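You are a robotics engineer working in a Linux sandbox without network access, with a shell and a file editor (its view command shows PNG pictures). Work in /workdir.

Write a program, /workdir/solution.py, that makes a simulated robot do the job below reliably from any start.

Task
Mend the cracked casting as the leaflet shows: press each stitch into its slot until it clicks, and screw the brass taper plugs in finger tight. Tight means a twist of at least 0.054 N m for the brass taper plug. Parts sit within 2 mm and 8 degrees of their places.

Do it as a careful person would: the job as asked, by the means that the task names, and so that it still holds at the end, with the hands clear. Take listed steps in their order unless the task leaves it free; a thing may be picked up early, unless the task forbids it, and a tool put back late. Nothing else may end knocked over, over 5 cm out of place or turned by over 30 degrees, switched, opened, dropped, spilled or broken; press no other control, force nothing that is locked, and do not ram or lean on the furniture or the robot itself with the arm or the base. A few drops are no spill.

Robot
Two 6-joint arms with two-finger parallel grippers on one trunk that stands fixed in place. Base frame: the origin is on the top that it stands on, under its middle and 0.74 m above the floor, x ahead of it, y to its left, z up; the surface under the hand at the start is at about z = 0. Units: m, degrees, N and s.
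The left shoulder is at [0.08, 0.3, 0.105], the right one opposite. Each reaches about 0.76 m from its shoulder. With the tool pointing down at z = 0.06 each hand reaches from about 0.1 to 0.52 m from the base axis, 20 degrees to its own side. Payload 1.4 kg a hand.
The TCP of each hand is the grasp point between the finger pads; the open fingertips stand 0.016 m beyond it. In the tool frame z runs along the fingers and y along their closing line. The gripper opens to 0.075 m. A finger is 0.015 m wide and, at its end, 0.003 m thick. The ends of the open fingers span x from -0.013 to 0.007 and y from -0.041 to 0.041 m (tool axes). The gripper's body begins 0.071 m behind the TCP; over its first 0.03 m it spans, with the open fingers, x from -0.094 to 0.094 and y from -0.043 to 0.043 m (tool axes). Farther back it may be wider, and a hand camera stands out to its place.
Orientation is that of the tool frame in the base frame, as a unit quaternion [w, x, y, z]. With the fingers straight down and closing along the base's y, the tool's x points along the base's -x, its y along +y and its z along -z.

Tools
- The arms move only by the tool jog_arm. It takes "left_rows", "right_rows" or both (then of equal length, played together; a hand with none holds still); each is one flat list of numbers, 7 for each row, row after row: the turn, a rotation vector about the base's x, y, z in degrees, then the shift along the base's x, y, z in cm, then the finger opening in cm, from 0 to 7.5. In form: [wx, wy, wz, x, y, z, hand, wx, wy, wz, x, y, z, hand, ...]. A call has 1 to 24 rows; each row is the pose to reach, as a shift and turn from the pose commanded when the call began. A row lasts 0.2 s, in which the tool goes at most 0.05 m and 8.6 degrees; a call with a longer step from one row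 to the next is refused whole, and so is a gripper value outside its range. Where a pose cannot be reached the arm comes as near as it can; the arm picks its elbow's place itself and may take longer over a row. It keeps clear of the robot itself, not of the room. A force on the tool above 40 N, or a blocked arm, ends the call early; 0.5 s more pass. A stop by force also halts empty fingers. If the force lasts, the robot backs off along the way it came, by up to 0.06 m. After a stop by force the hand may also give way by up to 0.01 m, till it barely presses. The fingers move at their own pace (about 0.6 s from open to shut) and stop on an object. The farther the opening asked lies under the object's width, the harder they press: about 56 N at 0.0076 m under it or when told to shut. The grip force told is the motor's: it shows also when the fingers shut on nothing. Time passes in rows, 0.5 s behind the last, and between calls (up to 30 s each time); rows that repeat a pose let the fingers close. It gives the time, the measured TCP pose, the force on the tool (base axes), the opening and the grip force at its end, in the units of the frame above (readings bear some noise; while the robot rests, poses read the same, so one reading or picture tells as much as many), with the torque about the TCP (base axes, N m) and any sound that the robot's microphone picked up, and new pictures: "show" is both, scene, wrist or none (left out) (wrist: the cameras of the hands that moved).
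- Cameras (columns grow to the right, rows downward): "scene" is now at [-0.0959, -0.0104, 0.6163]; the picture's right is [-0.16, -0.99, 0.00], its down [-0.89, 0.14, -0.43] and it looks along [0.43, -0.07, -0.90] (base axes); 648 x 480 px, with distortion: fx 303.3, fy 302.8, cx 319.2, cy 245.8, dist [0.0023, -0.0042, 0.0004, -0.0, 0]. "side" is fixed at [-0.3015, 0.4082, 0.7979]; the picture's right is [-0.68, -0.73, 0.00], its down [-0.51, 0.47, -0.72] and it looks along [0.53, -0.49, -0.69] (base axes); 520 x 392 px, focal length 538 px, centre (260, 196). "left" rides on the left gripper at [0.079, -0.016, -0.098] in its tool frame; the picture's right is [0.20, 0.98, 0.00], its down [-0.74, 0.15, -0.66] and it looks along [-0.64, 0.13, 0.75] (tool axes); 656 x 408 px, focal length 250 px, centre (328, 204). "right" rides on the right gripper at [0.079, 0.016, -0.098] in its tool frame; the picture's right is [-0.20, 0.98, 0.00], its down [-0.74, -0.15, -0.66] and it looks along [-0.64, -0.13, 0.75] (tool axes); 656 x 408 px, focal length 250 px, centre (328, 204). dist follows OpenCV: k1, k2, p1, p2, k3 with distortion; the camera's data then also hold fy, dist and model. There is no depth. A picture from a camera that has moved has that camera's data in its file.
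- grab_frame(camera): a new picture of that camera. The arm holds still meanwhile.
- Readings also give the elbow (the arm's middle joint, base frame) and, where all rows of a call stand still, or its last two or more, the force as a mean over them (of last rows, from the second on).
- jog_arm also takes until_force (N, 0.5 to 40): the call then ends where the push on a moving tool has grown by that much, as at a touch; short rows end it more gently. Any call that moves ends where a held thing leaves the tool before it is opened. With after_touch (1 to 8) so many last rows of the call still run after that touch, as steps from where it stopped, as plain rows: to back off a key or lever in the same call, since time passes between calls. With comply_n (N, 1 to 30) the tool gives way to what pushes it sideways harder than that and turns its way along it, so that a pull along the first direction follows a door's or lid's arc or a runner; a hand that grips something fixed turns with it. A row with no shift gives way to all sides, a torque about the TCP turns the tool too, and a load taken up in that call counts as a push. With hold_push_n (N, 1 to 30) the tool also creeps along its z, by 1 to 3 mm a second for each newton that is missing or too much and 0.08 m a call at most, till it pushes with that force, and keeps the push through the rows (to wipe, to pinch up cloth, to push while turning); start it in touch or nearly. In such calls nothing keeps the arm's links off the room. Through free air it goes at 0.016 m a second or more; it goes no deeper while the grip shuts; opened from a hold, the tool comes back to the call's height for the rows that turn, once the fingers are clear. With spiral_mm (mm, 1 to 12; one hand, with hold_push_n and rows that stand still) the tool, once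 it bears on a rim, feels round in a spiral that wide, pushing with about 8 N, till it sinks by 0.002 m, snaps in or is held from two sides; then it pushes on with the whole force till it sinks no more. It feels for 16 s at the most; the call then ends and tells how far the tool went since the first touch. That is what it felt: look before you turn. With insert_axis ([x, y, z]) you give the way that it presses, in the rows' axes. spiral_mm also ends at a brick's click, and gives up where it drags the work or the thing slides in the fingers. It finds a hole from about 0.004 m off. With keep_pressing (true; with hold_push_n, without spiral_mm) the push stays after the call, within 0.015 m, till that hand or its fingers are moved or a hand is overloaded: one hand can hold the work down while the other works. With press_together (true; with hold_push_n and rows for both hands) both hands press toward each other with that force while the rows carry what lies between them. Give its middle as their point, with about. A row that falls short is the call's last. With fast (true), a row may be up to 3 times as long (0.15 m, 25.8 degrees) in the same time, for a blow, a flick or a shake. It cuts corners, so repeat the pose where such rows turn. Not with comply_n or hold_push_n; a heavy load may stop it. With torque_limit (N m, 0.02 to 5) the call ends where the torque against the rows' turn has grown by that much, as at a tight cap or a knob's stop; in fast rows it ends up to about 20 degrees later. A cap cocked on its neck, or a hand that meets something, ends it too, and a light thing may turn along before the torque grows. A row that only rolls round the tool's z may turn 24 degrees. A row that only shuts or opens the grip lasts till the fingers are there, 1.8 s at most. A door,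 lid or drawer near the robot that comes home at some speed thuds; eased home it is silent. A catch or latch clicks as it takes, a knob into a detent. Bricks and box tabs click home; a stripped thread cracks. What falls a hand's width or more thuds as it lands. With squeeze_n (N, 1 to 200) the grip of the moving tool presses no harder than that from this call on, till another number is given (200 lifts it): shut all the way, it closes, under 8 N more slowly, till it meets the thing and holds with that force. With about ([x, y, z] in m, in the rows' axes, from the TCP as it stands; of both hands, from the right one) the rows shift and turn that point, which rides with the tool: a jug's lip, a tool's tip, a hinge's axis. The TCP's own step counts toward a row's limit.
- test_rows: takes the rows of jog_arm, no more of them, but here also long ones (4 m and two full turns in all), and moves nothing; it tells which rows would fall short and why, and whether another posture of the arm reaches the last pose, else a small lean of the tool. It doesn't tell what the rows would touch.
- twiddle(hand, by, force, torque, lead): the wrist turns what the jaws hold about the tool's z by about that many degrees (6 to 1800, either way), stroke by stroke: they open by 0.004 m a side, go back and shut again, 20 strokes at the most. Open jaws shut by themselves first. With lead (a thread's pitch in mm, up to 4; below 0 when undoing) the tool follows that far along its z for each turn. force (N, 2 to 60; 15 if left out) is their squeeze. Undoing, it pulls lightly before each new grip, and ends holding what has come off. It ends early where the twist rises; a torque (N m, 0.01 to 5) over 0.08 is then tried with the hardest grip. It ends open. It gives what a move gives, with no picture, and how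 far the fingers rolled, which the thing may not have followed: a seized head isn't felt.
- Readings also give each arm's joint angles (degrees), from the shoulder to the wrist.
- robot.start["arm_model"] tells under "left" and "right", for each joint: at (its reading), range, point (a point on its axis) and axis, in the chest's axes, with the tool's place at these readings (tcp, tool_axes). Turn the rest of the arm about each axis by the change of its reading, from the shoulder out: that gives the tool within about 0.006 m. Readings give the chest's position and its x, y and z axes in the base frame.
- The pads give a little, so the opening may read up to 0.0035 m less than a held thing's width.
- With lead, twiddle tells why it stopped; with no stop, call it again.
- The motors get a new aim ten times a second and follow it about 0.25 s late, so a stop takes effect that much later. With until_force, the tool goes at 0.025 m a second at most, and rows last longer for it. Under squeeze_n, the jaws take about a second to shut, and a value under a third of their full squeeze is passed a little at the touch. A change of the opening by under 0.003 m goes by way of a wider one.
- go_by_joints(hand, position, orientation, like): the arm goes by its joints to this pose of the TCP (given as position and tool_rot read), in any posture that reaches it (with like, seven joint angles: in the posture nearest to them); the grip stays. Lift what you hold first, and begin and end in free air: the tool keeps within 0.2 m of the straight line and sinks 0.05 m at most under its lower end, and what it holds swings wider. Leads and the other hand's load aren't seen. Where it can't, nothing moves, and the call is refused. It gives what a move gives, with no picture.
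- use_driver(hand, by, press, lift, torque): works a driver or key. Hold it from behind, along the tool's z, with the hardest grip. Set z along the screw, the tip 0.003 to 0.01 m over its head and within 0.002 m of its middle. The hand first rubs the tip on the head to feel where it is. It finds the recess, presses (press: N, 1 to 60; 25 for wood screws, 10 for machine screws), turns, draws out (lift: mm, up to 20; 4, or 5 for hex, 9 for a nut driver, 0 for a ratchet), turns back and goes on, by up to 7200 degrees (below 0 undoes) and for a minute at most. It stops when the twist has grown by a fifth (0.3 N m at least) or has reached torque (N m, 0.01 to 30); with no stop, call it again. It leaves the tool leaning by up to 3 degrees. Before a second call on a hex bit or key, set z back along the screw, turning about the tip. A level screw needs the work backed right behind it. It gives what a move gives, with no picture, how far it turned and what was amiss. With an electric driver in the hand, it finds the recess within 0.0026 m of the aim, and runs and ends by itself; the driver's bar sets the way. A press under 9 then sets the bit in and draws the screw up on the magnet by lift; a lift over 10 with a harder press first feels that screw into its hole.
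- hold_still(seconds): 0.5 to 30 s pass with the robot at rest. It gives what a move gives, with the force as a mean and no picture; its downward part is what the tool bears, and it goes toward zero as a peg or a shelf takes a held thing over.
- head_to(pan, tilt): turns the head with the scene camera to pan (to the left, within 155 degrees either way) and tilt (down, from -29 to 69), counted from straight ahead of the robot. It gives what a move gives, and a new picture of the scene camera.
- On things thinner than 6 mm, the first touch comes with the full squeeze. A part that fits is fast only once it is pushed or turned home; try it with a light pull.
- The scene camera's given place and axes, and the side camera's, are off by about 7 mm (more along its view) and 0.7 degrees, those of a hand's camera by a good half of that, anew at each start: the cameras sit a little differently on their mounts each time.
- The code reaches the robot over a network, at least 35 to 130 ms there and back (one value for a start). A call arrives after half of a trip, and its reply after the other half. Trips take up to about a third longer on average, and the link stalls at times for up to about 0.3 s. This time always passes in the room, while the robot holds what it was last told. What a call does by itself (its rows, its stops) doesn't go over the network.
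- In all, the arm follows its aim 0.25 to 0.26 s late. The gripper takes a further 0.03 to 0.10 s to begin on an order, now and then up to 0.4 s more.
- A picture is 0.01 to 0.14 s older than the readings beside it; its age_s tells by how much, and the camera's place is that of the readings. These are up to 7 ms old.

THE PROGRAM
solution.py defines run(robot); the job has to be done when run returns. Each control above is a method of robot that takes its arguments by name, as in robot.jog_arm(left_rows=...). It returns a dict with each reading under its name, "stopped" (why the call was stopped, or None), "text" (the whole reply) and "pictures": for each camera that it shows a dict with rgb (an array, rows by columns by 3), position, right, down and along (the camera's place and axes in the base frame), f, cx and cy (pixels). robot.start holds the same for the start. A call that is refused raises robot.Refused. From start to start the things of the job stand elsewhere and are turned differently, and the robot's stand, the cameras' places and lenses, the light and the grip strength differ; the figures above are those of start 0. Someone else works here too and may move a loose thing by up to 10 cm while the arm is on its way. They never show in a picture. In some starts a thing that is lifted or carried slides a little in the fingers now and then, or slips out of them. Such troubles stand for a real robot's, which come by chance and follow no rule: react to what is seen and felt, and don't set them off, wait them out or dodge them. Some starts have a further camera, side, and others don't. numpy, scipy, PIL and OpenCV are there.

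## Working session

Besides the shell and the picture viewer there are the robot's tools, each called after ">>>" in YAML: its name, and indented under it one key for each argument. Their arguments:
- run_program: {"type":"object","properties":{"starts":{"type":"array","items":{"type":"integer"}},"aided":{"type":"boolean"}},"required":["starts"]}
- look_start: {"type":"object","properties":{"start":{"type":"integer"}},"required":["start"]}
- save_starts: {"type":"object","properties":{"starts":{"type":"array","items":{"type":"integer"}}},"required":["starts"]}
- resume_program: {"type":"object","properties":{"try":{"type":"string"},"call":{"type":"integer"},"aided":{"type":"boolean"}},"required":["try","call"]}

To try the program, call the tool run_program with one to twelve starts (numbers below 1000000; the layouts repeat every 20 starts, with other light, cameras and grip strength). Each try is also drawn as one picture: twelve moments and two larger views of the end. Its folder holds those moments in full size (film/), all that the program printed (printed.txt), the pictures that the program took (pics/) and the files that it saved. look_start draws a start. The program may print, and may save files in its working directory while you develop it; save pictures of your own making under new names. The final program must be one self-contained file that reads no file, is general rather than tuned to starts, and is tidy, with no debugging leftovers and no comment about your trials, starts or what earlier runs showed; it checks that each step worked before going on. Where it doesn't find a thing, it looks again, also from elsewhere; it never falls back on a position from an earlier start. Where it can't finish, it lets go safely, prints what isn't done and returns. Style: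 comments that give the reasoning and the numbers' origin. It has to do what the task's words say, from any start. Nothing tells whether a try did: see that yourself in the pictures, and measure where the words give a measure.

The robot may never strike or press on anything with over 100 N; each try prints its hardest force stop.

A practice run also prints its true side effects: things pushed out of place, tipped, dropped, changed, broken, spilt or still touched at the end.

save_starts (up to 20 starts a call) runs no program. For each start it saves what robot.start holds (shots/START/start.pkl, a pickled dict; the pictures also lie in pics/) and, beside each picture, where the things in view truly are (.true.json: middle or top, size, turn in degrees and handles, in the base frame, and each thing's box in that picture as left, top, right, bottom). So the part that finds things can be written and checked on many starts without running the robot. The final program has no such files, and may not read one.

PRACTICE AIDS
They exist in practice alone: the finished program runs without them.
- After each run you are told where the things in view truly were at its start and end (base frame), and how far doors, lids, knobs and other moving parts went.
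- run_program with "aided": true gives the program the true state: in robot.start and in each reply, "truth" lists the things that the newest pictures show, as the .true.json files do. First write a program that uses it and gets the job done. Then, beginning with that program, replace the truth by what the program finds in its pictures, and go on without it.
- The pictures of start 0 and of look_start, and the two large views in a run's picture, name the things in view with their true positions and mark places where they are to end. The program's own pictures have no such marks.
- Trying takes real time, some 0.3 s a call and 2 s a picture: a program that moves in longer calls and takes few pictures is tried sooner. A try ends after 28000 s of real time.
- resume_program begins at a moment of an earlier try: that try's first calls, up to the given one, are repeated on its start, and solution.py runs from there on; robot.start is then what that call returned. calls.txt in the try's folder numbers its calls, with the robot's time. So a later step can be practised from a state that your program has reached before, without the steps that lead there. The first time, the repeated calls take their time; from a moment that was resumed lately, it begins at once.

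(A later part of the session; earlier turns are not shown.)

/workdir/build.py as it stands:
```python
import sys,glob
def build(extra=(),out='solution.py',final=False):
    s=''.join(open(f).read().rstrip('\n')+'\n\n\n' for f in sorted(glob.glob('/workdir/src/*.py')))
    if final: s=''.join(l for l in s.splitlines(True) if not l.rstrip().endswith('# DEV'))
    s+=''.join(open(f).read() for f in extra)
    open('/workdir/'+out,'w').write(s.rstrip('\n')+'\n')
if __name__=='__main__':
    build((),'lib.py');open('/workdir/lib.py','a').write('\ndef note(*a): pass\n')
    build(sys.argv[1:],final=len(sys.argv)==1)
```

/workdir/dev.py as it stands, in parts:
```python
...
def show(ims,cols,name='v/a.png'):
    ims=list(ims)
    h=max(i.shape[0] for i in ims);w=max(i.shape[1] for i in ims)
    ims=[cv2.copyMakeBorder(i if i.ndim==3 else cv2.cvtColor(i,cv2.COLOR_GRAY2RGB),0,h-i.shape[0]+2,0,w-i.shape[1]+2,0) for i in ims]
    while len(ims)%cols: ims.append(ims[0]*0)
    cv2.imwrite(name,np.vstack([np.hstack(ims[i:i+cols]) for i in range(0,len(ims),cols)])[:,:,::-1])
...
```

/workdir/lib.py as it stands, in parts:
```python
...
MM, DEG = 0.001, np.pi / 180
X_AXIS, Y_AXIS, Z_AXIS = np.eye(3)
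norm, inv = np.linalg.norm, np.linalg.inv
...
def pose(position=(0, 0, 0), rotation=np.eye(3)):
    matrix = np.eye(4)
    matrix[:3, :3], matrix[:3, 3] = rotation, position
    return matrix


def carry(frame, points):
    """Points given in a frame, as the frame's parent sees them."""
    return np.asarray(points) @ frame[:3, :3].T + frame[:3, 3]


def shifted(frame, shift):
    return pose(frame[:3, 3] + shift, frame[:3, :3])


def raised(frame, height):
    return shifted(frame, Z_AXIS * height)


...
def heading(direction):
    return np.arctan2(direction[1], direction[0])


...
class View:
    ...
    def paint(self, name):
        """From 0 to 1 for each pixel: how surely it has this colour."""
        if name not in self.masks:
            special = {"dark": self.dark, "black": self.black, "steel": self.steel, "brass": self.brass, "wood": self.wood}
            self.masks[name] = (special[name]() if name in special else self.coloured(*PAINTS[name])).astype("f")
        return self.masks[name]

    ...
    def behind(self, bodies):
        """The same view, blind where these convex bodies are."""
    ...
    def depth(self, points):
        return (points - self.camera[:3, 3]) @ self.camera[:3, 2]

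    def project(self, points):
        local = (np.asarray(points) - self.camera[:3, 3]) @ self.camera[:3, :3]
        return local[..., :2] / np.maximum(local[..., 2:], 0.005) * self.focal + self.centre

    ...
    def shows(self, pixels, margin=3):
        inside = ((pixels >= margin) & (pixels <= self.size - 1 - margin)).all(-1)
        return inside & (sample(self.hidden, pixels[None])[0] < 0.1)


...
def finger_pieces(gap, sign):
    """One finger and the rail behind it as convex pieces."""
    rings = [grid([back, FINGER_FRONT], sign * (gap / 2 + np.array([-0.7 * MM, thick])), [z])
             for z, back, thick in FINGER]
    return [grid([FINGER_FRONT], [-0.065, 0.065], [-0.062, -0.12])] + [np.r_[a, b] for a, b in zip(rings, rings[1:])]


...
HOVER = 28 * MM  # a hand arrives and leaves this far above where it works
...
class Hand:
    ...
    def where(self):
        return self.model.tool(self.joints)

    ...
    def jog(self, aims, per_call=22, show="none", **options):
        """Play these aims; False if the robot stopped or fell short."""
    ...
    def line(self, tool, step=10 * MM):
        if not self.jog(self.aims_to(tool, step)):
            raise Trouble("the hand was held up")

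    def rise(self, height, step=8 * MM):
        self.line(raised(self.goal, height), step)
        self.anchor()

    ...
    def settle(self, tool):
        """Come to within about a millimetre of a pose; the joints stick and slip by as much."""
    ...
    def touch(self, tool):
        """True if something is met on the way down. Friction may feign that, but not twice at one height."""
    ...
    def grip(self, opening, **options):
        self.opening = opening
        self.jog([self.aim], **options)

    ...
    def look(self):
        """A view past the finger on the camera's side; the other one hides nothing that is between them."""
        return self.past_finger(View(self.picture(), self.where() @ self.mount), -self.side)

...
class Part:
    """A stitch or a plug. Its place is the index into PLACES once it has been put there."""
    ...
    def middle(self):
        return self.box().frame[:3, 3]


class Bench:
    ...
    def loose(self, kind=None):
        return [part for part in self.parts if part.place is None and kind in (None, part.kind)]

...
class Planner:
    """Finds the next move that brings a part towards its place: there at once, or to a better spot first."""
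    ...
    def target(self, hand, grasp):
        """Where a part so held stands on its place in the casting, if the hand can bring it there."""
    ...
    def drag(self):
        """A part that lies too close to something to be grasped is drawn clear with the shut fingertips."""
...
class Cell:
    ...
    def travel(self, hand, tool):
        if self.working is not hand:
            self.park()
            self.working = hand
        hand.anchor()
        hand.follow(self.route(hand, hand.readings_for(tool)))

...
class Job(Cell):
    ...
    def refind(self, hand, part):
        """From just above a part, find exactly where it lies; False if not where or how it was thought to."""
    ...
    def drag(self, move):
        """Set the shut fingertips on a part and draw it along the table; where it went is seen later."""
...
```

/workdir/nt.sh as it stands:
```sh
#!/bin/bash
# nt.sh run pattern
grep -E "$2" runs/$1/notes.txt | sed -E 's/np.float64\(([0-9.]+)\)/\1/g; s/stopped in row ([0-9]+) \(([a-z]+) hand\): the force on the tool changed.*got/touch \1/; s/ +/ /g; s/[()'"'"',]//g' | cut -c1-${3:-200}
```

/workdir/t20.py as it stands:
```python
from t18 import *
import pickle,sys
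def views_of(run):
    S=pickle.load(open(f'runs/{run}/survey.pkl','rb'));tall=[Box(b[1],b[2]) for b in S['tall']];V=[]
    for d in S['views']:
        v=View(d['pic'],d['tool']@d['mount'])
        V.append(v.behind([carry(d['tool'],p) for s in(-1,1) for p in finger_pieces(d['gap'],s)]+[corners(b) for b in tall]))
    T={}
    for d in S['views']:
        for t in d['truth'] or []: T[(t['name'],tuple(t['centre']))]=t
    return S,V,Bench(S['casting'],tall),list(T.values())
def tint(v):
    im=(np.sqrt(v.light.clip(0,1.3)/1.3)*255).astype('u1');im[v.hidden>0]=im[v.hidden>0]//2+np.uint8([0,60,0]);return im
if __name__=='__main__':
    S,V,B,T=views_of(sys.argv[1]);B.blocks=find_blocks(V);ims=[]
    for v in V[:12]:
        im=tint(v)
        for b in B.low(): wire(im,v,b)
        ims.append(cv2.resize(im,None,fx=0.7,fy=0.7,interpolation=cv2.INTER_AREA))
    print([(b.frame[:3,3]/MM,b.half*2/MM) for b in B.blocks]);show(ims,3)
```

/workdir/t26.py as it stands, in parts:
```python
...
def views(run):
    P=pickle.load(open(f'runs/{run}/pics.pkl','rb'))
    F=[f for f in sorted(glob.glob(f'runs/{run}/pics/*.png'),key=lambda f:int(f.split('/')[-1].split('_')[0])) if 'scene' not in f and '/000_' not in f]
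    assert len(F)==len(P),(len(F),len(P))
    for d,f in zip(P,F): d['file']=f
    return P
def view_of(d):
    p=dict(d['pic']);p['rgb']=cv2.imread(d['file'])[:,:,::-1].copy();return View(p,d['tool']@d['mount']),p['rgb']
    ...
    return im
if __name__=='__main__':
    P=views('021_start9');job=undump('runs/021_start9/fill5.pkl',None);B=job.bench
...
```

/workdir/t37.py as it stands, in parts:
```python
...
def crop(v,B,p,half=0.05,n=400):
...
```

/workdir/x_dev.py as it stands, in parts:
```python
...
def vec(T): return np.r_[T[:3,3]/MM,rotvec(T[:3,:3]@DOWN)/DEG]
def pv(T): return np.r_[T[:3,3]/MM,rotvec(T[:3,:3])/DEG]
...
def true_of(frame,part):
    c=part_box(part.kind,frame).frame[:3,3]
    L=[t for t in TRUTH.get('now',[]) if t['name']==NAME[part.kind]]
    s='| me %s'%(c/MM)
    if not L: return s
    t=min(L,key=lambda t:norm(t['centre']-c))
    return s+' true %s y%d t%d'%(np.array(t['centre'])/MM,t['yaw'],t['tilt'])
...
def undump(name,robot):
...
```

```bash
cd /workdir && ./nt.sh 026_start20 "" 200 | sed -n '/DUMP fill5/,$p' | grep -v "casting " | head -90
```

```text
 236 DUMP fill5.pkl call 140
 236 MOVE 5 plug right set down 8.0 [ 122. -225.8 42.3 -14.2 9.6 110. ] [ 370. -187.4 42.5 -11.8 11.8 89.4]
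 244 refind plug [0.77 0.74] [ 0.3 0.5 -0.3 -0.2 -0.1 0.4] | me [ 123.1 -227.5 17.5] true [ 125. -222. 18.] y-97 t0
 244 MOVE 5 plug right set down 8.0 [ 125.6 -228. 42. 1.5 14.8 -8.8] [ 370. -192.6 42.5 11.8 11.8 -89.4]
 253 refind plug [0.75 0.72] [ 0.4 -0.2 -0.6 -0.1 0.3 0.7] | me [ 123.5 -227.6 16.9] true [ 125. -222. 18.] y-97 t0
 256 settled [ 0.9 0.4 -0.3 0.2 -0.1 -0.1] 0.3
 260 settled [-0.1 -0.1 0.5 -0. -0. -0. ] 0
 260 gripped 11.0 | me [ 123.5 -227.6 16.9] true [ 125. -222. 18.] y-97 t0
 268 in fingers 0.86 22 25
 268 moved px [0.8 0.3] [-0.5 0.2 -0.3 0.1 1.1 0. ]
 268 watch [ 8.4 0. -41.3 -7.9 -13.6 59.6] False | me [ 368.4 -190.4 45.6] true [ 370. -187. 46.] y-179 t0
 269 settled [-0.2 0.2 0.1 0.3 0.2 0.2] 0
 272 reply touch 12 None
 273 reply touch 3 None
 273 put down [ 0.3 0.9 -0.8 -0.2 0.7 -0.2] | me [ 370.4 -188.8 18. ] true [ 373. -186. 18.] y-179 t1
 276 MOVE 5 plug right drag 0.0 [ 158.5 -268.3 30.9 0. 15. -0. ] [ 144.5 -268.3 30.9 0. 15. -0. ]
 284 refind plug [0.85 0.66] [ 1.2 2.1 1.1 0. -1.3 0.1] | me [ 158.6 -260.3 7.9] true [ 161. -255. 6.] y3 t90
 286 settled [ 0. -0.4 0.1 0. 0.1 -0.1] 0
 289 reply touch 11 None
 290 reply touch 3 None
 295 MOVE 5 plug left set down 4.5 [ 148.1 -264.2 21.4 -23.4 -24.4 -85.1] [331.3 12.3 19.9 15.7 -27.2 58.6]
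 310 refind plug [0.82 0.72] [ 9.9 -3. -1.4 0.1 1.2 -0.1] | me [ 158.3 -264.7 6.5] true [ 161. -255. 6.] y3 t90
 310 MOVE 5 plug left drag 0.0 [ 158.7 -268.2 31.1 -23.5 -23.5 -87.8] [ 144.7 -268.2 31.1 -23.5 -23.5 -87.8]
 315 refind plug [0.93 0.77] [ 0.9 3.5 -1.1 0.2 -0.4 -0. ] | me [ 159.1 -261.3 5.4] true [ 161. -255. 6.] y3 t90
 319 settled [ 0.9 1.3 3.3 -0.5 0.2 -0. ] 0.3
 322 reply touch 13 None
 324 reply touch 3 None
 326 TROUBLE the hand was held up
 356 survey 4 [short 0.84 short 0.81 long 0.8 plug 0.78 plug 0.78 plug 0.77 medium 0.69 plug 0.66 plug 0.65]
 356 MOVE 5 plug right drag 0.0 [ 159.6 -266.2 30.2 -11.8 11.8 89.4] [ 145.6 -266.2 30.2 -11.8 11.8 89.4]
 364 refind plug [0.83 0.65] [-0.2 -0.6 -0.6 -0. -0.1 -0. ] | me [ 158.9 -261. 5.6] true [ 161. -255. 6.] y3 t90
 367 settled [ 0. -0.7 0.2 0.3 -0.1 0.3] 0.3
 370 reply touch 12 None
 371 reply touch 3 None
 375 MOVE 5 plug left set down 3.0 [ 149.4 -263.3 19.1 -22.1 -23.7 -84.1] [331.3 12.3 19.9 15.7 -27.2 58.6]
 394 refind plug [0.97 0.81] [ 9.9 -2. -0.8 -0.3 0.4 -0.2] | me [ 159.3 -262.6 5. ] true [ 161. -256. 6.] y3 t90
 394 MOVE 5 plug left drag 0.0 [ 159.7 -263. 28.8 -31.3 -31.3 -86. ] [ 145.7 -263. 28.8 -31.3 -31.3 -86. ]
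 400 refind plug [0.91 0.80] [-0.1 1.1 0.8 -0.3 -0.2 0.1] | me [ 159.1 -261.5 5.9] true [ 161. -256. 6.] y3 t90
 403 settled [ 2. 0.1 1.4 -0.5 0.1 0.1] 0.3
 408 MOVE 5 plug left drag 0.0 [ 159.5 -265. 30.4 -23.5 -23.5 -87.8] [ 145.5 -265. 30.4 -23.5 -23.5 -87.8]
 414 refind plug [0.91 0.78] [ 0.2 -1.2 -0.6 -0.1 -0.4 -0. ] | me [ 159.1 -262.6 5.3] true [ 161. -256. 6.] y3 t90
 417 settled [ 0.6 1.5 1.2 -0.2 0.2 0.1] 0.3
 418 reply touch 3 None
 420 reply touch 4 None
 422 reply touch 7 None
 425 MOVE 5 plug left drag 0.0 [ 159.5 -266.1 29.8 -23.5 -23.5 -87.8] [ 145.5 -266.1 29.8 -23.5 -23.5 -87.8]
 430 refind plug [0.90 0.77] [ 0.1 -0.4 -0.3 -0.1 0.2 0. ] | me [ 159.3 -263.1 5.1] true [ 161. -257. 6.] y3 t90
 433 settled [ 0.7 -0.6 2.7 -0.2 -0. 0. ] 0.3
 437 reply touch 12 None
 438 reply touch 4 None
 442 MOVE 5 plug left drag 0.0 [ 149.8 -266.2 29.7 -23.5 -23.5 -87.8] [ 135.8 -266.2 29.7 -23.5 -23.5 -87.8]
 447 refind plug [0.95 0.77] [10.2 -0.7 -0.1 -0.1 -0.3 -0.1] | me [ 159.5 -263.5 5. ] true [ 161. -257. 6.] y3 t90
 447 MOVE 5 plug left drag 0.0 [ 159.9 -267. 29.6 -23.5 -23.5 -87.8] [ 145.9 -267. 29.6 -23.5 -23.5 -87.8]
 453 refind plug [0.92 0.78] [-0.1 -0.2 -0.3 -0.1 0.2 -0. ] | me [ 159.5 -263.7 4.7] true [ 161. -257. 6.] y3 t90
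 456 settled [-0. 1.2 -0.7 0.2 0.4 -0.1] 0.3
 458 reply touch 8 None
 459 reply touch 1 None
 461 reply touch 5 None
 462 reply touch 2 None
 463 reply touch 2 None
 467 MOVE 5 plug left drag 0.0 [ 150.1 -267.1 29.4 -23.5 -23.5 -87.8] [ 136.1 -267.1 29.4 -23.5 -23.5 -87.8]
 472 refind plug [0.95 0.78] [ 9.7 -0. 0.3 -0.1 -0.2 -0.1] | me [ 159.3 -263.6 5. ] true [ 161. -257. 6.] y3 t90
 472 MOVE 5 plug left drag 0.0 [ 159.7 -267.1 29.7 -23.5 -23.5 -87.8] [ 145.7 -267.1 29.7 -23.5 -23.5 -87.8]
 477 refind plug [0.91 0.77] [-0.1 -0.2 -0.1 -0. 0.1 0. ] | me [ 159.3 -263.8 4.9] true [ 161. -257. 6.] y3 t90
 480 settled [ 0.5 -0.1 -0.4 -0.1 -0.1 0.1] 0
 483 reply touch 13 None
 484 reply touch 3 None
 486 reply touch 3 None
 488 TROUBLE the hand was held up
 519 survey 4 [short 0.84 short 0.81 long 0.8 plug 0.78 plug 0.78 plug 0.77 medium 0.69 plug 0.66 plug 0.66]
 519 MOVE 5 plug left drag 0.0 [ 159.2 -266.6 30.8 -23.5 -23.5 -87.8] [ 145.2 -266.6 30.8 -23.5 -23.5 -87.8]
 536 refind plug [0.92 0.77] [-0. -0.5 -0.3 0.1 -0.1 -0. ] | me [ 159.1 -263.6 5.9] true [ 161. -258. 6.] y0 t90
 540 settled [-0.2 -0. -2. 0.1 0.1 0. ] 0.3
 543 reply touch 13 None
 546 FAILED twenty moves were not enough
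```

View /workdir/runs/026_start20/film.png

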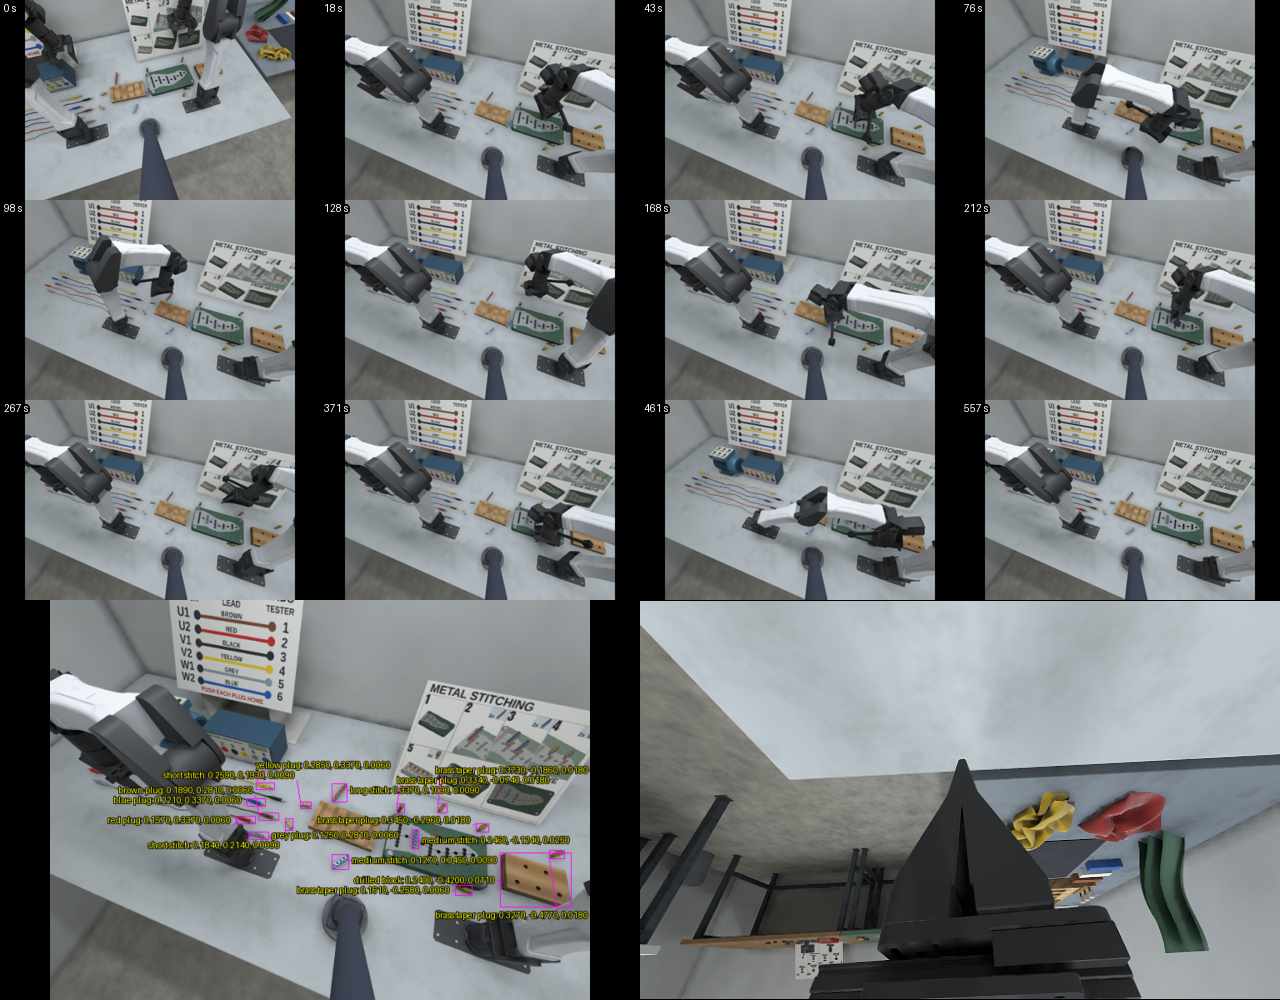

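```bash
cd /workdir && python3 build.py x_dev.py && cat > t39.py <<'EOF'
from off import *
from t26 import views,view_of
from t37 import crop
import sys
run=sys.argv[1];ts=[float(x) for x in sys.argv[4].split(',')];at=[float(x) for x in sys.argv[3].split(',')]
job=undump(f'runs/{run}/{sys.argv[2]}.pkl',None);B=job.bench
p=min(B.parts,key=lambda p:norm(p.middle()[:2]/MM-at))
P=views(run);ims=[]
for t in ts:
    d=min(P,key=lambda d:abs(d['t']-t));v,rgb=view_of(d);ims.append(crop(v,B,p,float(sys.argv[5]) if len(sys.argv)>5 else 0.05));print(d['t'],d['file'])
show(ims,3)
EOF
python3 t39.py 026_start20 fill5 161,-255 284,310,364,394,430,536
```

```text
283.9 runs/026_start20/pics/239_right.png
310.0 runs/026_start20/pics/259_left.png
363.7 runs/026_start20/pics/306_right.png
394.4 runs/026_start20/pics/329_left.png
430.0 runs/026_start20/pics/386_left.png
536.3 runs/026_start20/pics/517_left.png
```

View /workdir/v/a.png

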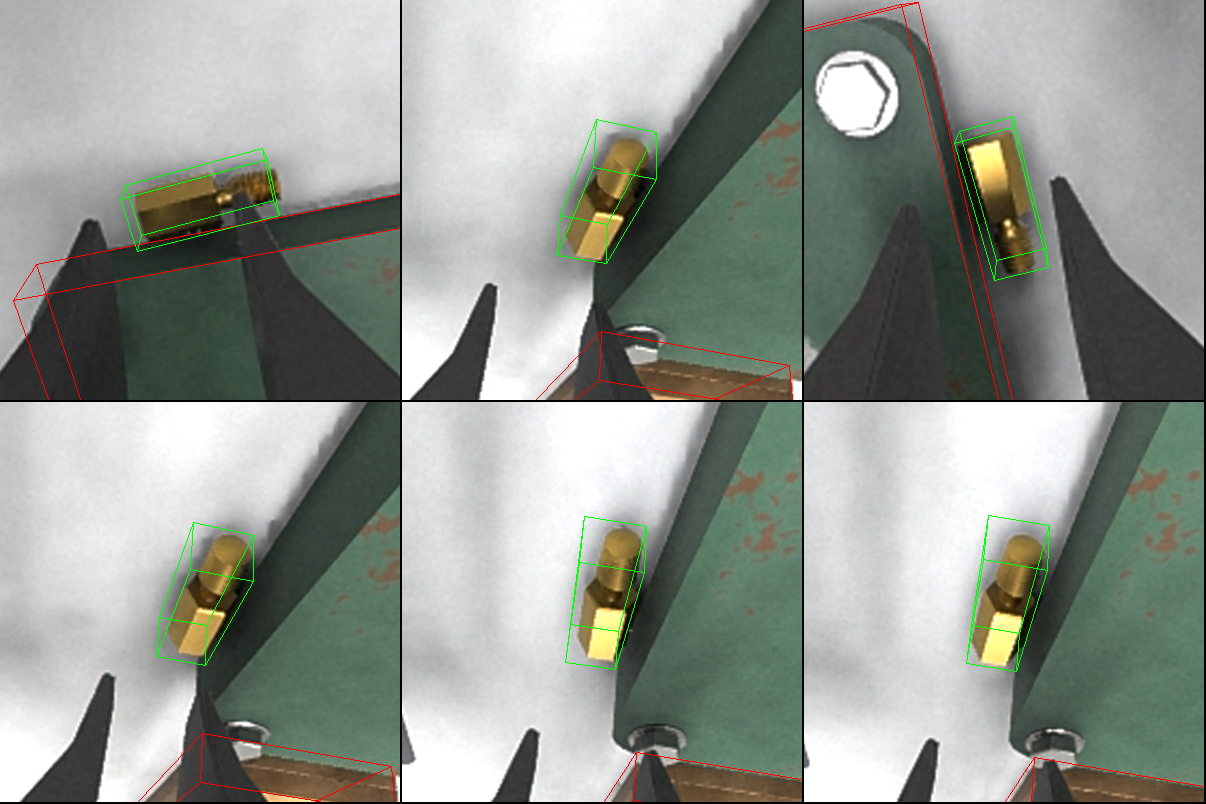

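```bash
cd /workdir && awk '$2>=275 && $2<=296' runs/026_start20/calls.txt | grep -v test_rows | tr '\n' ';'; cat > e14.py <<'EOF'
def run(robot):
    job=undump('/workdir/runs/026_start20/fill5.pkl',robot)
    part=min(job.bench.loose(),key=lambda p:norm(p.middle()[:2]/MM-(161,-255)))
    pl=Planner(job.bench,job.hands[:1],part,5);pl.boxes=[b for b in pl.boxes if norm(b.frame[:2,3]/MM-(123,-227))>10]
    job.bench.parts=[p for p in job.bench.parts if norm(p.middle()[:2]/MM-(123,-227))>10 or True]
    move=pl.drag();hand=move.hand
    print(vec(part.frame@move.grasp.tool))
    job.travel(hand,raised(part.frame@move.grasp.tool,HOVER));hand.grip(26*MM);job.refind(hand,part)
    tool=part.frame@move.grasp.tool;hand.grip(0);hand.settle(raised(tool,20*MM))
    print('tool',vec(tool),hand.touch(raised(tool,-5*MM)),vec(hand.where()),hand.reply['right_force'])
    shift=move.target[:3,3]-part.frame[:3,3];shift[2]=0;shift/=norm(shift)
    for k in range(7):
        hand.line(shifted(hand.goal,shift*5*MM),2*MM);hand.jog([hand.aim],show='wrist')
        print(k,vec(hand.goal),vec(hand.where()),hand.reply['right_force'],true_of(part.frame,part))
    hand.rise(HOVER);hand.grip(26*MM);hand.look();print(true_of(part.frame,part))
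EOF
python3 build.py x_dev.py e14.py
```

```text
192 275.8 s jog_arm;193 276.5 s go_by_joints;204 281.7 s jog_arm;205 283.0 s jog_arm;206 283.9 s jog_arm;208 285.0 s jog_arm;209 286.1 s jog_arm;210 289.0 s jog_arm;211 290.3 s jog_arm;212 292.4 s jog_arm;213 293.8 s jog_arm;214 294.6 s go_by_joints;
```

>>> resume_program:
  try: "026_start20"
  call: 140
  aided: true

```text
start 20: the program crashed; ended at 261 s after 31 calls; force stops 0; side effects: none; picture: runs/029_start20/film.png
truly, at the start (base frame, m): long stitch middle [0.337, 0.109, 0.009], turned 74.0 degrees; brass taper plug middle [0.334, -0.074, 0.018], turned -69.0 degrees; medium stitch middle [0.127, 0.045, 0.009], turned 54.0 degrees; brass taper plug middle [0.345, -0.296, 0.018], turned 179.0 degrees; medium stitch middle [0.197, -0.04, 0.009], turned -113.0 degrees; brass taper plug middle [0.327, -0.477, 0.018], turned 16.0 degrees; short stitch middle [0.259, 0.193, 0.009], turned -168.0 degrees; brass taper plug middle [0.161, -0.255, 0.006], turned 3.0 degrees; short stitch middle [0.184, 0.214, 0.009], turned -42.0 degrees; brass taper plug middle [0.125, -0.222, 0.018], turned -97.0 degrees; leaflet middle [0.514, -0.246, 0.133], turned -91.0 degrees; yellow plug middle [0.285, 0.337, 0.006], turned 179.0 degrees; winding tester middle [0.41, 0.455, 0.055], turned -90.0 degrees; black plug middle [0.253, 0.281, 0.006], turned 179.0 degrees; blue plug middle [0.221, 0.337, 0.006], turned 179.0 degrees; drilled block middle [0.24, -0.42, 0.011], turned -90.0 degrees
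truly, at the end (base frame, m): long stitch middle [0.337, 0.109, 0.009], turned 74.0 degrees; brass taper plug middle [0.334, -0.074, 0.018], turned -69.0 degrees; medium stitch middle [0.127, 0.045, 0.009], turned 54.0 degrees; brass taper plug middle [0.345, -0.296, 0.018], turned 179.0 degrees; medium stitch middle [0.246, -0.124, 0.025], turned 90.0 degrees; brass taper plug middle [0.327, -0.477, 0.018], turned 16.0 degrees; short stitch middle [0.259, 0.193, 0.009], turned -168.0 degrees; brass taper plug middle [0.161, -0.255, 0.006], turned 3.0 degrees; short stitch middle [0.184, 0.214, 0.009], turned -42.0 degrees; brass taper plug middle [0.125, -0.222, 0.018], turned -97.0 degrees; drilled block middle [0.24, -0.42, 0.011], turned -90.0 degrees; red plug middle [0.157, 0.337, 0.006], turned 179.0 degrees; blue plug middle [0.221, 0.337, 0.006], turned 179.0 degrees; grey plug middle [0.125, 0.281, 0.006], turned 179.0 degrees; brown plug middle [0.189, 0.281, 0.006], turned 179.0 degrees; yellow plug middle [0.285, 0.337, 0.006], turned 179.0 degrees
[ 158.5 -268.3   30.9    0.    15.    -0. ]
tool [ 159.  -266.3   32.     0.2   15.    -1.1] True [ 157.4 -265.8   34.1    0.1   15.5   -1. ] [1.5, -0.9, -2.6]
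0 [ 154.1 -267.    34.1    0.2   15.    -1.1] [ 154.4 -268.3   33.7   -0.2   15.    -1.3] [1.9, 0.1, -0.4] | me [ 158.6 -260.3    7.9] true [ 161. -255.    6.] y3 t90
1 [ 149.1 -267.6   34.1    0.2   15.    -1.1] [ 149.4 -268.    34.6   -0.1   15.2   -1.2] [2.4, -0.2, -0.5] | me [ 158.6 -260.3    7.9] true [ 161. -255.    6.] y3 t90
2 [ 144.2 -268.3   34.1    0.2   15.    -1.1] [ 144.8 -268.2   33.9   -0.1   15.    -1.2] [2.4, -0.2, -0.3] | me [ 158.6 -260.3    7.9] true [ 161. -255.    6.] y3 t90
3 [ 139.2 -269.    34.1    0.2   15.    -1.1] [ 139.7 -269.4   34.1   -0.1   15.3   -1.2] [1.6, 0.0, 0.7] | me [ 158.6 -260.3    7.9] true [ 161. -255.    6.] y3 t90
4 [ 134.3 -269.7   34.1    0.2   15.    -1.1] [ 133.9 -269.3   34.3   -0.2   14.9   -1.2] [1.9, -0.5, -0.1] | me [ 158.6 -260.3    7.9] true [ 161. -255.    6.] y3 t90
5 [ 129.3 -270.3   34.1    0.2   15.    -1.1] [ 129.7 -270.9   34.2   -0.1   15.    -1.5] [2.8, 1.5, -0.1] | me [ 158.6 -260.3    7.9] true [ 161. -255.    6.] y3 t90
Traceback (most recent call last):
  File "solution.py", line 2160, in run
    hand.line(shifted(hand.goal,shift*5*MM),2*MM);hand.jog([hand.aim],show='wrist')
    ~~~~~~~~~^^^^^^^^^^^^^^^^^^^^^^^^^^^^^^^^^^^^
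  File "solution.py", line 782, in line
    raise Trouble("the hand was held up")
<run_path>.Trouble: the hand was held up
```

```bash
cd /workdir && python3 - <<'EOF'
s=open('e14.py').read()
s=s.replace("    for k in range(7):","    hand.line(raised(hand.goal,-3*MM),2*MM);hand.jog([hand.aim]*2);print('pressed',vec(hand.where()),hand.reply['right_force'])\n    for k in range(5):")
open('e14.py','w').write(s)
EOF
python3 build.py x_dev.py e14.py
```

```text
(no output)
```

>>> resume_program:
  try: "026_start20"
  call: 140
  aided: true

```text
start 20: the program ran to its end; ended at 264 s after 34 calls; force stops 0; side effects: none; picture: runs/030_start20/film.png
truly, at the start (base frame, m): long stitch middle [0.337, 0.109, 0.009], turned 74.0 degrees; brass taper plug middle [0.334, -0.074, 0.018], turned -69.0 degrees; medium stitch middle [0.127, 0.045, 0.009], turned 54.0 degrees; brass taper plug middle [0.345, -0.296, 0.018], turned 179.0 degrees; medium stitch middle [0.197, -0.04, 0.009], turned -113.0 degrees; brass taper plug middle [0.327, -0.477, 0.018], turned 16.0 degrees; short stitch middle [0.259, 0.193, 0.009], turned -168.0 degrees; brass taper plug middle [0.161, -0.255, 0.006], turned 3.0 degrees; short stitch middle [0.184, 0.214, 0.009], turned -42.0 degrees; brass taper plug middle [0.125, -0.222, 0.018], turned -97.0 degrees; leaflet middle [0.514, -0.246, 0.133], turned -91.0 degrees; yellow plug middle [0.285, 0.337, 0.006], turned 179.0 degrees; winding tester middle [0.41, 0.455, 0.055], turned -90.0 degrees; black plug middle [0.253, 0.281, 0.006], turned 179.0 degrees; blue plug middle [0.221, 0.337, 0.006], turned 179.0 degrees; drilled block middle [0.24, -0.42, 0.011], turned -90.0 degrees
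truly, at the end (base frame, m): long stitch middle [0.337, 0.109, 0.009], turned 74.0 degrees; brass taper plug middle [0.334, -0.074, 0.018], turned -69.0 degrees; medium stitch middle [0.127, 0.045, 0.009], turned 54.0 degrees; brass taper plug middle [0.345, -0.296, 0.018], turned 179.0 degrees; medium stitch middle [0.246, -0.124, 0.025], turned 90.0 degrees; brass taper plug middle [0.327, -0.477, 0.018], turned 16.0 degrees; short stitch middle [0.259, 0.193, 0.009], turned -168.0 degrees; brass taper plug middle [0.161, -0.255, 0.006], turned 3.0 degrees; short stitch middle [0.184, 0.214, 0.009], turned -42.0 degrees; brass taper plug middle [0.125, -0.222, 0.018], turned -97.0 degrees; drilled block middle [0.24, -0.42, 0.011], turned -90.0 degrees; red plug middle [0.157, 0.337, 0.006], turned 179.0 degrees; blue plug middle [0.221, 0.337, 0.006], turned 179.0 degrees; grey plug middle [0.125, 0.281, 0.006], turned 179.0 degrees; brown plug middle [0.189, 0.281, 0.006], turned 179.0 degrees; yellow plug middle [0.285, 0.337, 0.006], turned 179.0 degrees
[ 158.5 -268.3   30.9    0.    15.    -0. ]
tool [ 159.2 -266.3   31.4    0.2   15.    -1.1] True [ 156.6 -266.1   33.8    0.2   15.6   -1.2] [-0.6, -0.2, -0.6]
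pressed [ 155.5 -266.5   32.4    0.1   16.2   -1.2] [1.3, 0.1, 7.4]
0 [ 154.2 -267.    30.8    0.2   15.    -1.1] [ 151.8 -266.9   30.8   -0.1   15.9   -1. ] [2.0, -0.8, 0.6] | me [ 158.7 -260.3    7.4] true [ 161. -255.    6.] y3 t90
1 [ 149.3 -267.6   30.8    0.2   15.    -1.1] [ 147.4 -267.6   30.1    0.1   15.6   -0.9] [2.8, -0.3, -1.4] | me [ 158.7 -260.3    7.4] true [ 161. -255.    6.] y3 t90
2 [ 144.3 -268.3   30.8    0.2   15.    -1.1] [ 142.  -268.8   30.2    0.    15.8   -1.2] [0.0, -0.2, 1.5] | me [ 158.7 -260.3    7.4] true [ 161. -255.    6.] y3 t90
3 [ 139.3 -269.    30.8    0.2   15.    -1.1] [ 137.6 -268.8   30.     0.    15.6   -0.9] [2.0, -0.7, 0.4] | me [ 158.7 -260.3    7.4] true [ 161. -255.    6.] y3 t90
4 [ 134.4 -269.6   30.8    0.2   15.    -1.1] [ 131.1 -270.5   31.4    0.    15.7   -1.2] [2.3, 0.4, -0.6] | me [ 158.7 -260.3    7.4] true [ 161. -255.    6.] y3 t90
| me [ 158.7 -260.3    7.4] true [ 161. -255.    6.] y3 t90
```

```bash
cd /workdir && python3 - <<'EOF'
s=open('e14.py').read()
s=s.replace("tool=part.frame@move.grasp.tool;hand.grip(0)","tool=shifted(part.frame@move.grasp.tool,X_AXIS*3*MM);hand.grip(0)")
open('e14.py','w').write(s)
EOF
python3 build.py x_dev.py e14.py
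```

```text
(no output)
```

>>> resume_program:
  try: "026_start20"
  call: 140
  aided: true

```text
start 20: the program ran to its end; ended at 264 s after 34 calls; force stops 0; side effects: none; picture: runs/031_start20/film.png
truly, at the start (base frame, m): long stitch middle [0.337, 0.109, 0.009], turned 74.0 degrees; brass taper plug middle [0.334, -0.074, 0.018], turned -69.0 degrees; medium stitch middle [0.127, 0.045, 0.009], turned 54.0 degrees; brass taper plug middle [0.345, -0.296, 0.018], turned 179.0 degrees; medium stitch middle [0.197, -0.04, 0.009], turned -113.0 degrees; brass taper plug middle [0.327, -0.477, 0.018], turned 16.0 degrees; short stitch middle [0.259, 0.193, 0.009], turned -168.0 degrees; brass taper plug middle [0.161, -0.255, 0.006], turned 3.0 degrees; short stitch middle [0.184, 0.214, 0.009], turned -42.0 degrees; brass taper plug middle [0.125, -0.222, 0.018], turned -97.0 degrees; leaflet middle [0.514, -0.246, 0.133], turned -91.0 degrees; yellow plug middle [0.285, 0.337, 0.006], turned 179.0 degrees; winding tester middle [0.41, 0.455, 0.055], turned -90.0 degrees; black plug middle [0.253, 0.281, 0.006], turned 179.0 degrees; blue plug middle [0.221, 0.337, 0.006], turned 179.0 degrees; drilled block middle [0.24, -0.42, 0.011], turned -90.0 degrees
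truly, at the end (base frame, m): long stitch middle [0.337, 0.109, 0.009], turned 74.0 degrees; brass taper plug middle [0.334, -0.074, 0.018], turned -69.0 degrees; medium stitch middle [0.127, 0.045, 0.009], turned 54.0 degrees; brass taper plug middle [0.345, -0.296, 0.018], turned 179.0 degrees; medium stitch middle [0.246, -0.124, 0.025], turned 90.0 degrees; brass taper plug middle [0.327, -0.477, 0.018], turned 16.0 degrees; short stitch middle [0.259, 0.193, 0.009], turned -168.0 degrees; brass taper plug middle [0.161, -0.255, 0.006], turned 3.0 degrees; short stitch middle [0.184, 0.214, 0.009], turned -42.0 degrees; brass taper plug middle [0.125, -0.222, 0.018], turned -97.0 degrees; drilled block middle [0.24, -0.42, 0.011], turned -90.0 degrees; red plug middle [0.157, 0.337, 0.006], turned 179.0 degrees; blue plug middle [0.221, 0.337, 0.006], turned 179.0 degrees; grey plug middle [0.125, 0.281, 0.006], turned 179.0 degrees; brown plug middle [0.189, 0.281, 0.006], turned 179.0 degrees; yellow plug middle [0.285, 0.337, 0.006], turned 179.0 degrees
[ 158.5 -268.3   30.9    0.    15.    -0. ]
tool [ 162.3 -266.4   31.3    0.1   15.    -0.9] True [ 161.4 -266.1   36.2    0.2   15.4   -0.8] [-0.7, 0.2, -2.2]
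pressed [ 161.3 -266.4   35.7    0.2   15.3   -0.8] [0.9, 0.4, 8.4]
0 [ 157.3 -267.1   33.2    0.1   15.    -0.9] [ 158.1 -266.5   34.2    0.1   15.2   -0.7] [3.0, 0.0, 3.4] | me [ 158.8 -260.4    7.2] true [ 161. -255.    6.] y3 t90
1 [ 152.4 -267.7   33.2    0.1   15.    -0.9] [ 153.4 -267.6   33.5    0.3   14.9   -0.8] [1.7, 0.8, -0.7] | me [ 158.8 -260.4    7.2] true [ 161. -255.    6.] y3 t90
2 [ 147.4 -268.3   33.2    0.1   15.    -0.9] [ 147.4 -268.5   33.4    0.2   15.    -0.8] [2.3, 0.2, 0.2] | me [ 158.8 -260.4    7.2] true [ 161. -255.    6.] y3 t90
3 [ 142.5 -268.9   33.2    0.1   15.    -0.9] [ 142.2 -268.9   34.     0.2   15.    -0.3] [2.4, -1.0, 0.2] | me [ 158.8 -260.4    7.2] true [ 161. -255.    6.] y3 t90
4 [ 137.5 -269.5   33.2    0.1   15.    -0.9] [ 138.7 -270.1   33.7    0.3   14.7   -0.6] [2.0, 0.2, -0.1] | me [ 158.8 -260.4    7.2] true [ 161. -255.    6.] y3 t90
| me [ 158.8 -260.4    7.2] true [ 161. -255.    6.] y3 t90
```

```bash
cd /workdir && python3 build.py x_dev.py && cat > t40.py <<'EOF'
from off import *
from t36 import survey_views
from t37 import crop
ims=[]
for run,at in (('026_start30',(370,157)),('026_start38',(224,123)),('026_start22',(268,-366))):
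    job=undump(f'runs/{run}/fill0.pkl' if run!='026_start22' else f'runs/{run}/fill5.pkl',None) if run!='026_start38' else undump(sorted(__import__('glob').glob(f'runs/{run}/fill*.pkl'))[0],None)
    B=job.bench
    from t26 import views,view_of
    P=[d for d in views(run) if d['t']<400]
    p=min(B.parts,key=lambda p:norm(p.middle()[:2]/MM-at));print(run,p.kind,pv(p.frame),p.score)
    if norm(p.middle()[:2]/MM-at)>25: p=Part('short',pose([at[0]/1e3,at[1]/1e3,0]))
    L=[]
    for d in P:
        cam=d['tool']@d['mount'];loc=carry(inv(cam),p.middle())
        if loc[2]>0.05 and abs(loc[0])<1.2*loc[2] and abs(loc[1])<0.75*loc[2]: L.append((norm(loc),d))
    t0=[float(l.split()[0]) for l in open(f'runs/{run}/notes.txt') if 'DUMP' in l][0]
    A=sorted([x for x in L if x[1]['t']<t0],key=lambda x:x[0])[:3]+sorted([x for x in L if x[1]['t']>t0],key=lambda x:x[0])[:1]
    print([(round(a,2),d['t']) for a,d in A])
    ims+=[crop(view_of(d)[0],B,p,n=320) for _,d in A]
show(ims,4)
EOF
ls runs/026_start38 runs/026_start22 runs/026_start30; python3 t40.py
```

```text
runs/026_start22:
calls.txt
fill5.pkl
film
film.png
notes.txt
pics
pics.pkl
printed.txt
solution.py

runs/026_start30:
calls.txt
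fill1.pkl
fill5.pkl
fill6.pkl
film
film.png
notes.txt
pics
pics.pkl
printed.txt
solution.py

runs/026_start38:
calls.txt
fill1.pkl
film
film.png
notes.txt
pics
pics.pkl
printed.txt
solution.pyTraceback (most recent call last):
  File "/workdir/t40.py", line 6, in <module>
    job=undump(f'runs/{run}/fill0.pkl' if run!='026_start22' else f'runs/{run}/fill5.pkl',None) if run!='026_start38' else undump(sorted(__import__('glob').glob(f'runs/{run}/fill*.pkl'))[0],None)
        ~~~~~~^^^^^^^^^^^^^^^^^^^^^^^^^^^^^^^^^^^^^^^^^^^^^^^^^^^^^^^^^^^^^^^^^^^^^^^^^^^^^^^^^
  File "/workdir/solution.py", line 2127, in undump
    n,d=pickle.load(open(name,'rb'));job=dec(d);job.robot=robot;CALLS[0]=n
                    ~~~~^^^^^^^^^^^
FileNotFoundError: [Errno 2] No such file or directory: 'runs/026_start30/fill0.pkl'
```

View /workdir/v/a.png

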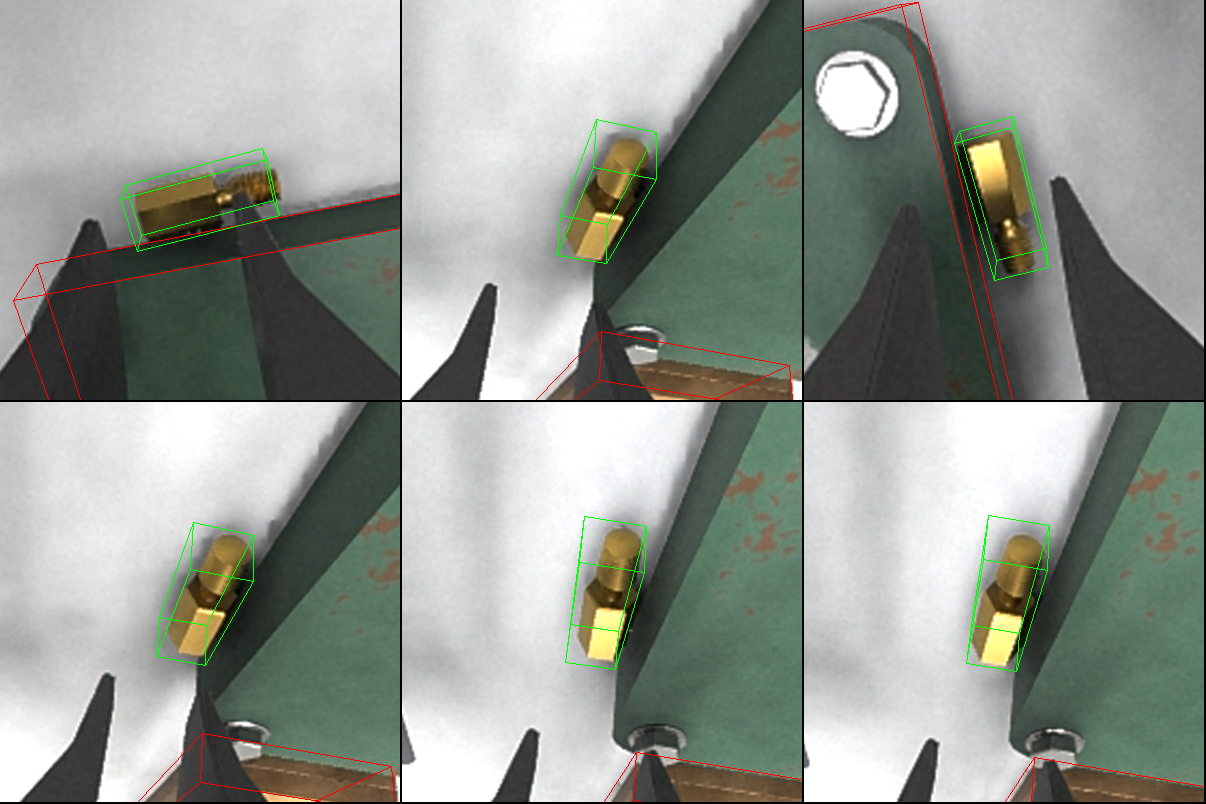

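```bash
cd /workdir && sed -i "s|    job=undump(f'runs/{run}/fill0.pkl' if.*|    job=undump(sorted(__import__('glob').glob(f'runs/{run}/fill*.pkl'))[0],None)|" t40.py && python3 t40.py
```

```text
026_start30 medium [ 360.  158.   17. -153.  -93.    1.] 0.48293187904846097
[(np.float64(0.23), 95.8), (np.float64(0.26), 154.7), (np.float64(0.27), 99.0), (np.float64(0.16), 220.2)]
026_start38 medium [216.  42.  -0.  -0.  -0.  48.] 0.8320810818913007
[(np.float64(0.19), 203.7), (np.float64(0.21), 94.5), (np.float64(0.22), 103.6), (np.float64(0.2), 348.6)]
026_start22 plug [ 260. -349.    6.   88.   25.   24.] 0.7823247722550934
[(np.float64(0.2), 124.4), (np.float64(0.22), 128.6), (np.float64(0.27), 153.2), (np.float64(0.14), 169.4)]
```

View /workdir/v/a.png

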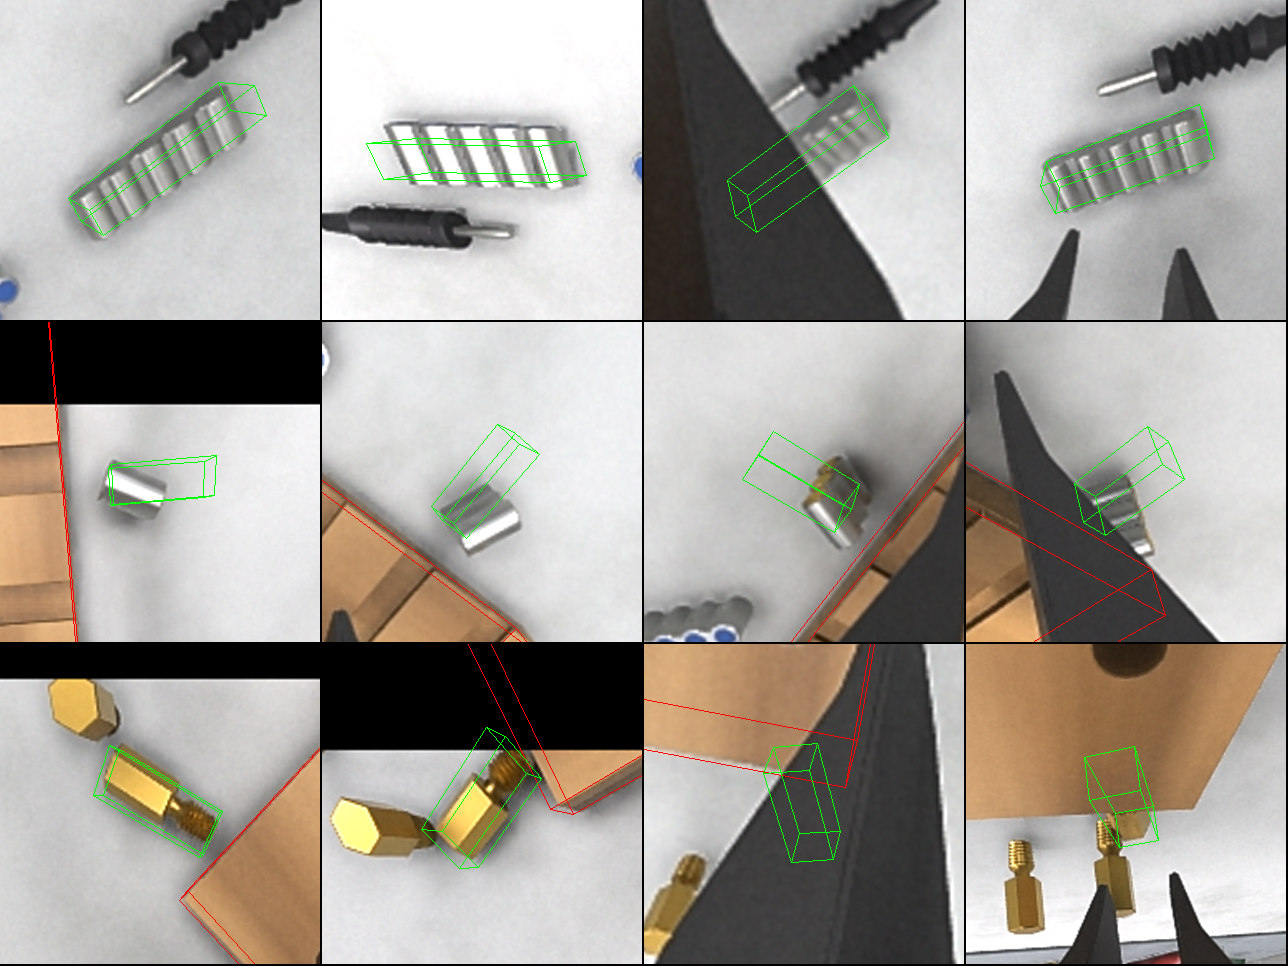

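```bash
cd /workdir && cat > t41.py <<'EOF'
from off import *
from t26 import views,view_of
import glob,sys
def small(v,c,half=0.035,n=160,mask=None):
    rgb=(np.sqrt(v.light.clip(0,1.3)/1.3)*255).astype('u1')
    if mask: rgb=np.uint8(np.dstack([v.paint(m) for m in mask])*255)
    px=v.project(c);r=half*250/v.depth(c);z=n/(2*r)
    M=np.array([[z,0,n/2-z*px[0]],[0,z,n/2-z*px[1]]]);return cv2.warpAffine(rgb,M,(n,n),flags=cv2.INTER_CUBIC)
if __name__=='__main__':
  ims=[]
  for run,at,col in (('026_start38',(222,123,15),'yellow'),('026_start30',(361,158,5),'blue')):
    c=np.array(at)*MM;t0=[float(l.split()[0]) for l in open(f'runs/{run}/notes.txt') if 'DUMP' in l][0];n=0
    for d in views(run):
        cam=d['tool']@d['mount'];loc=carry(inv(cam),c)
        if d['t']<t0 and loc[2]>0.05 and abs(loc[0])<1.25*loc[2] and abs(loc[1])<0.78*loc[2] and norm(loc)<0.45:
            v=view_of(d)[0];v=v.behind([carry(d['tool'],p) for s in(-1,1) for p in finger_pieces(d['gap'],s)])
            if not v.shows(v.project(c)[None])[0]: continue
            w=cam[:3,3]-c;im=small(v,c);cv2.putText(im,'%d az%d el%d %.2f'%(d['t'],heading(w)/DEG,np.arcsin(w[2]/norm(w))/DEG,norm(w)),(2,12),0,0.4,(255,0,0))
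            ims+=[im,small(v,c,mask=(col,'steel','brass'))];n+=1
    print(run,n)
  show(ims,8)
EOF
python3 t41.py
```

```text
026_start38 10
026_start30 5
```

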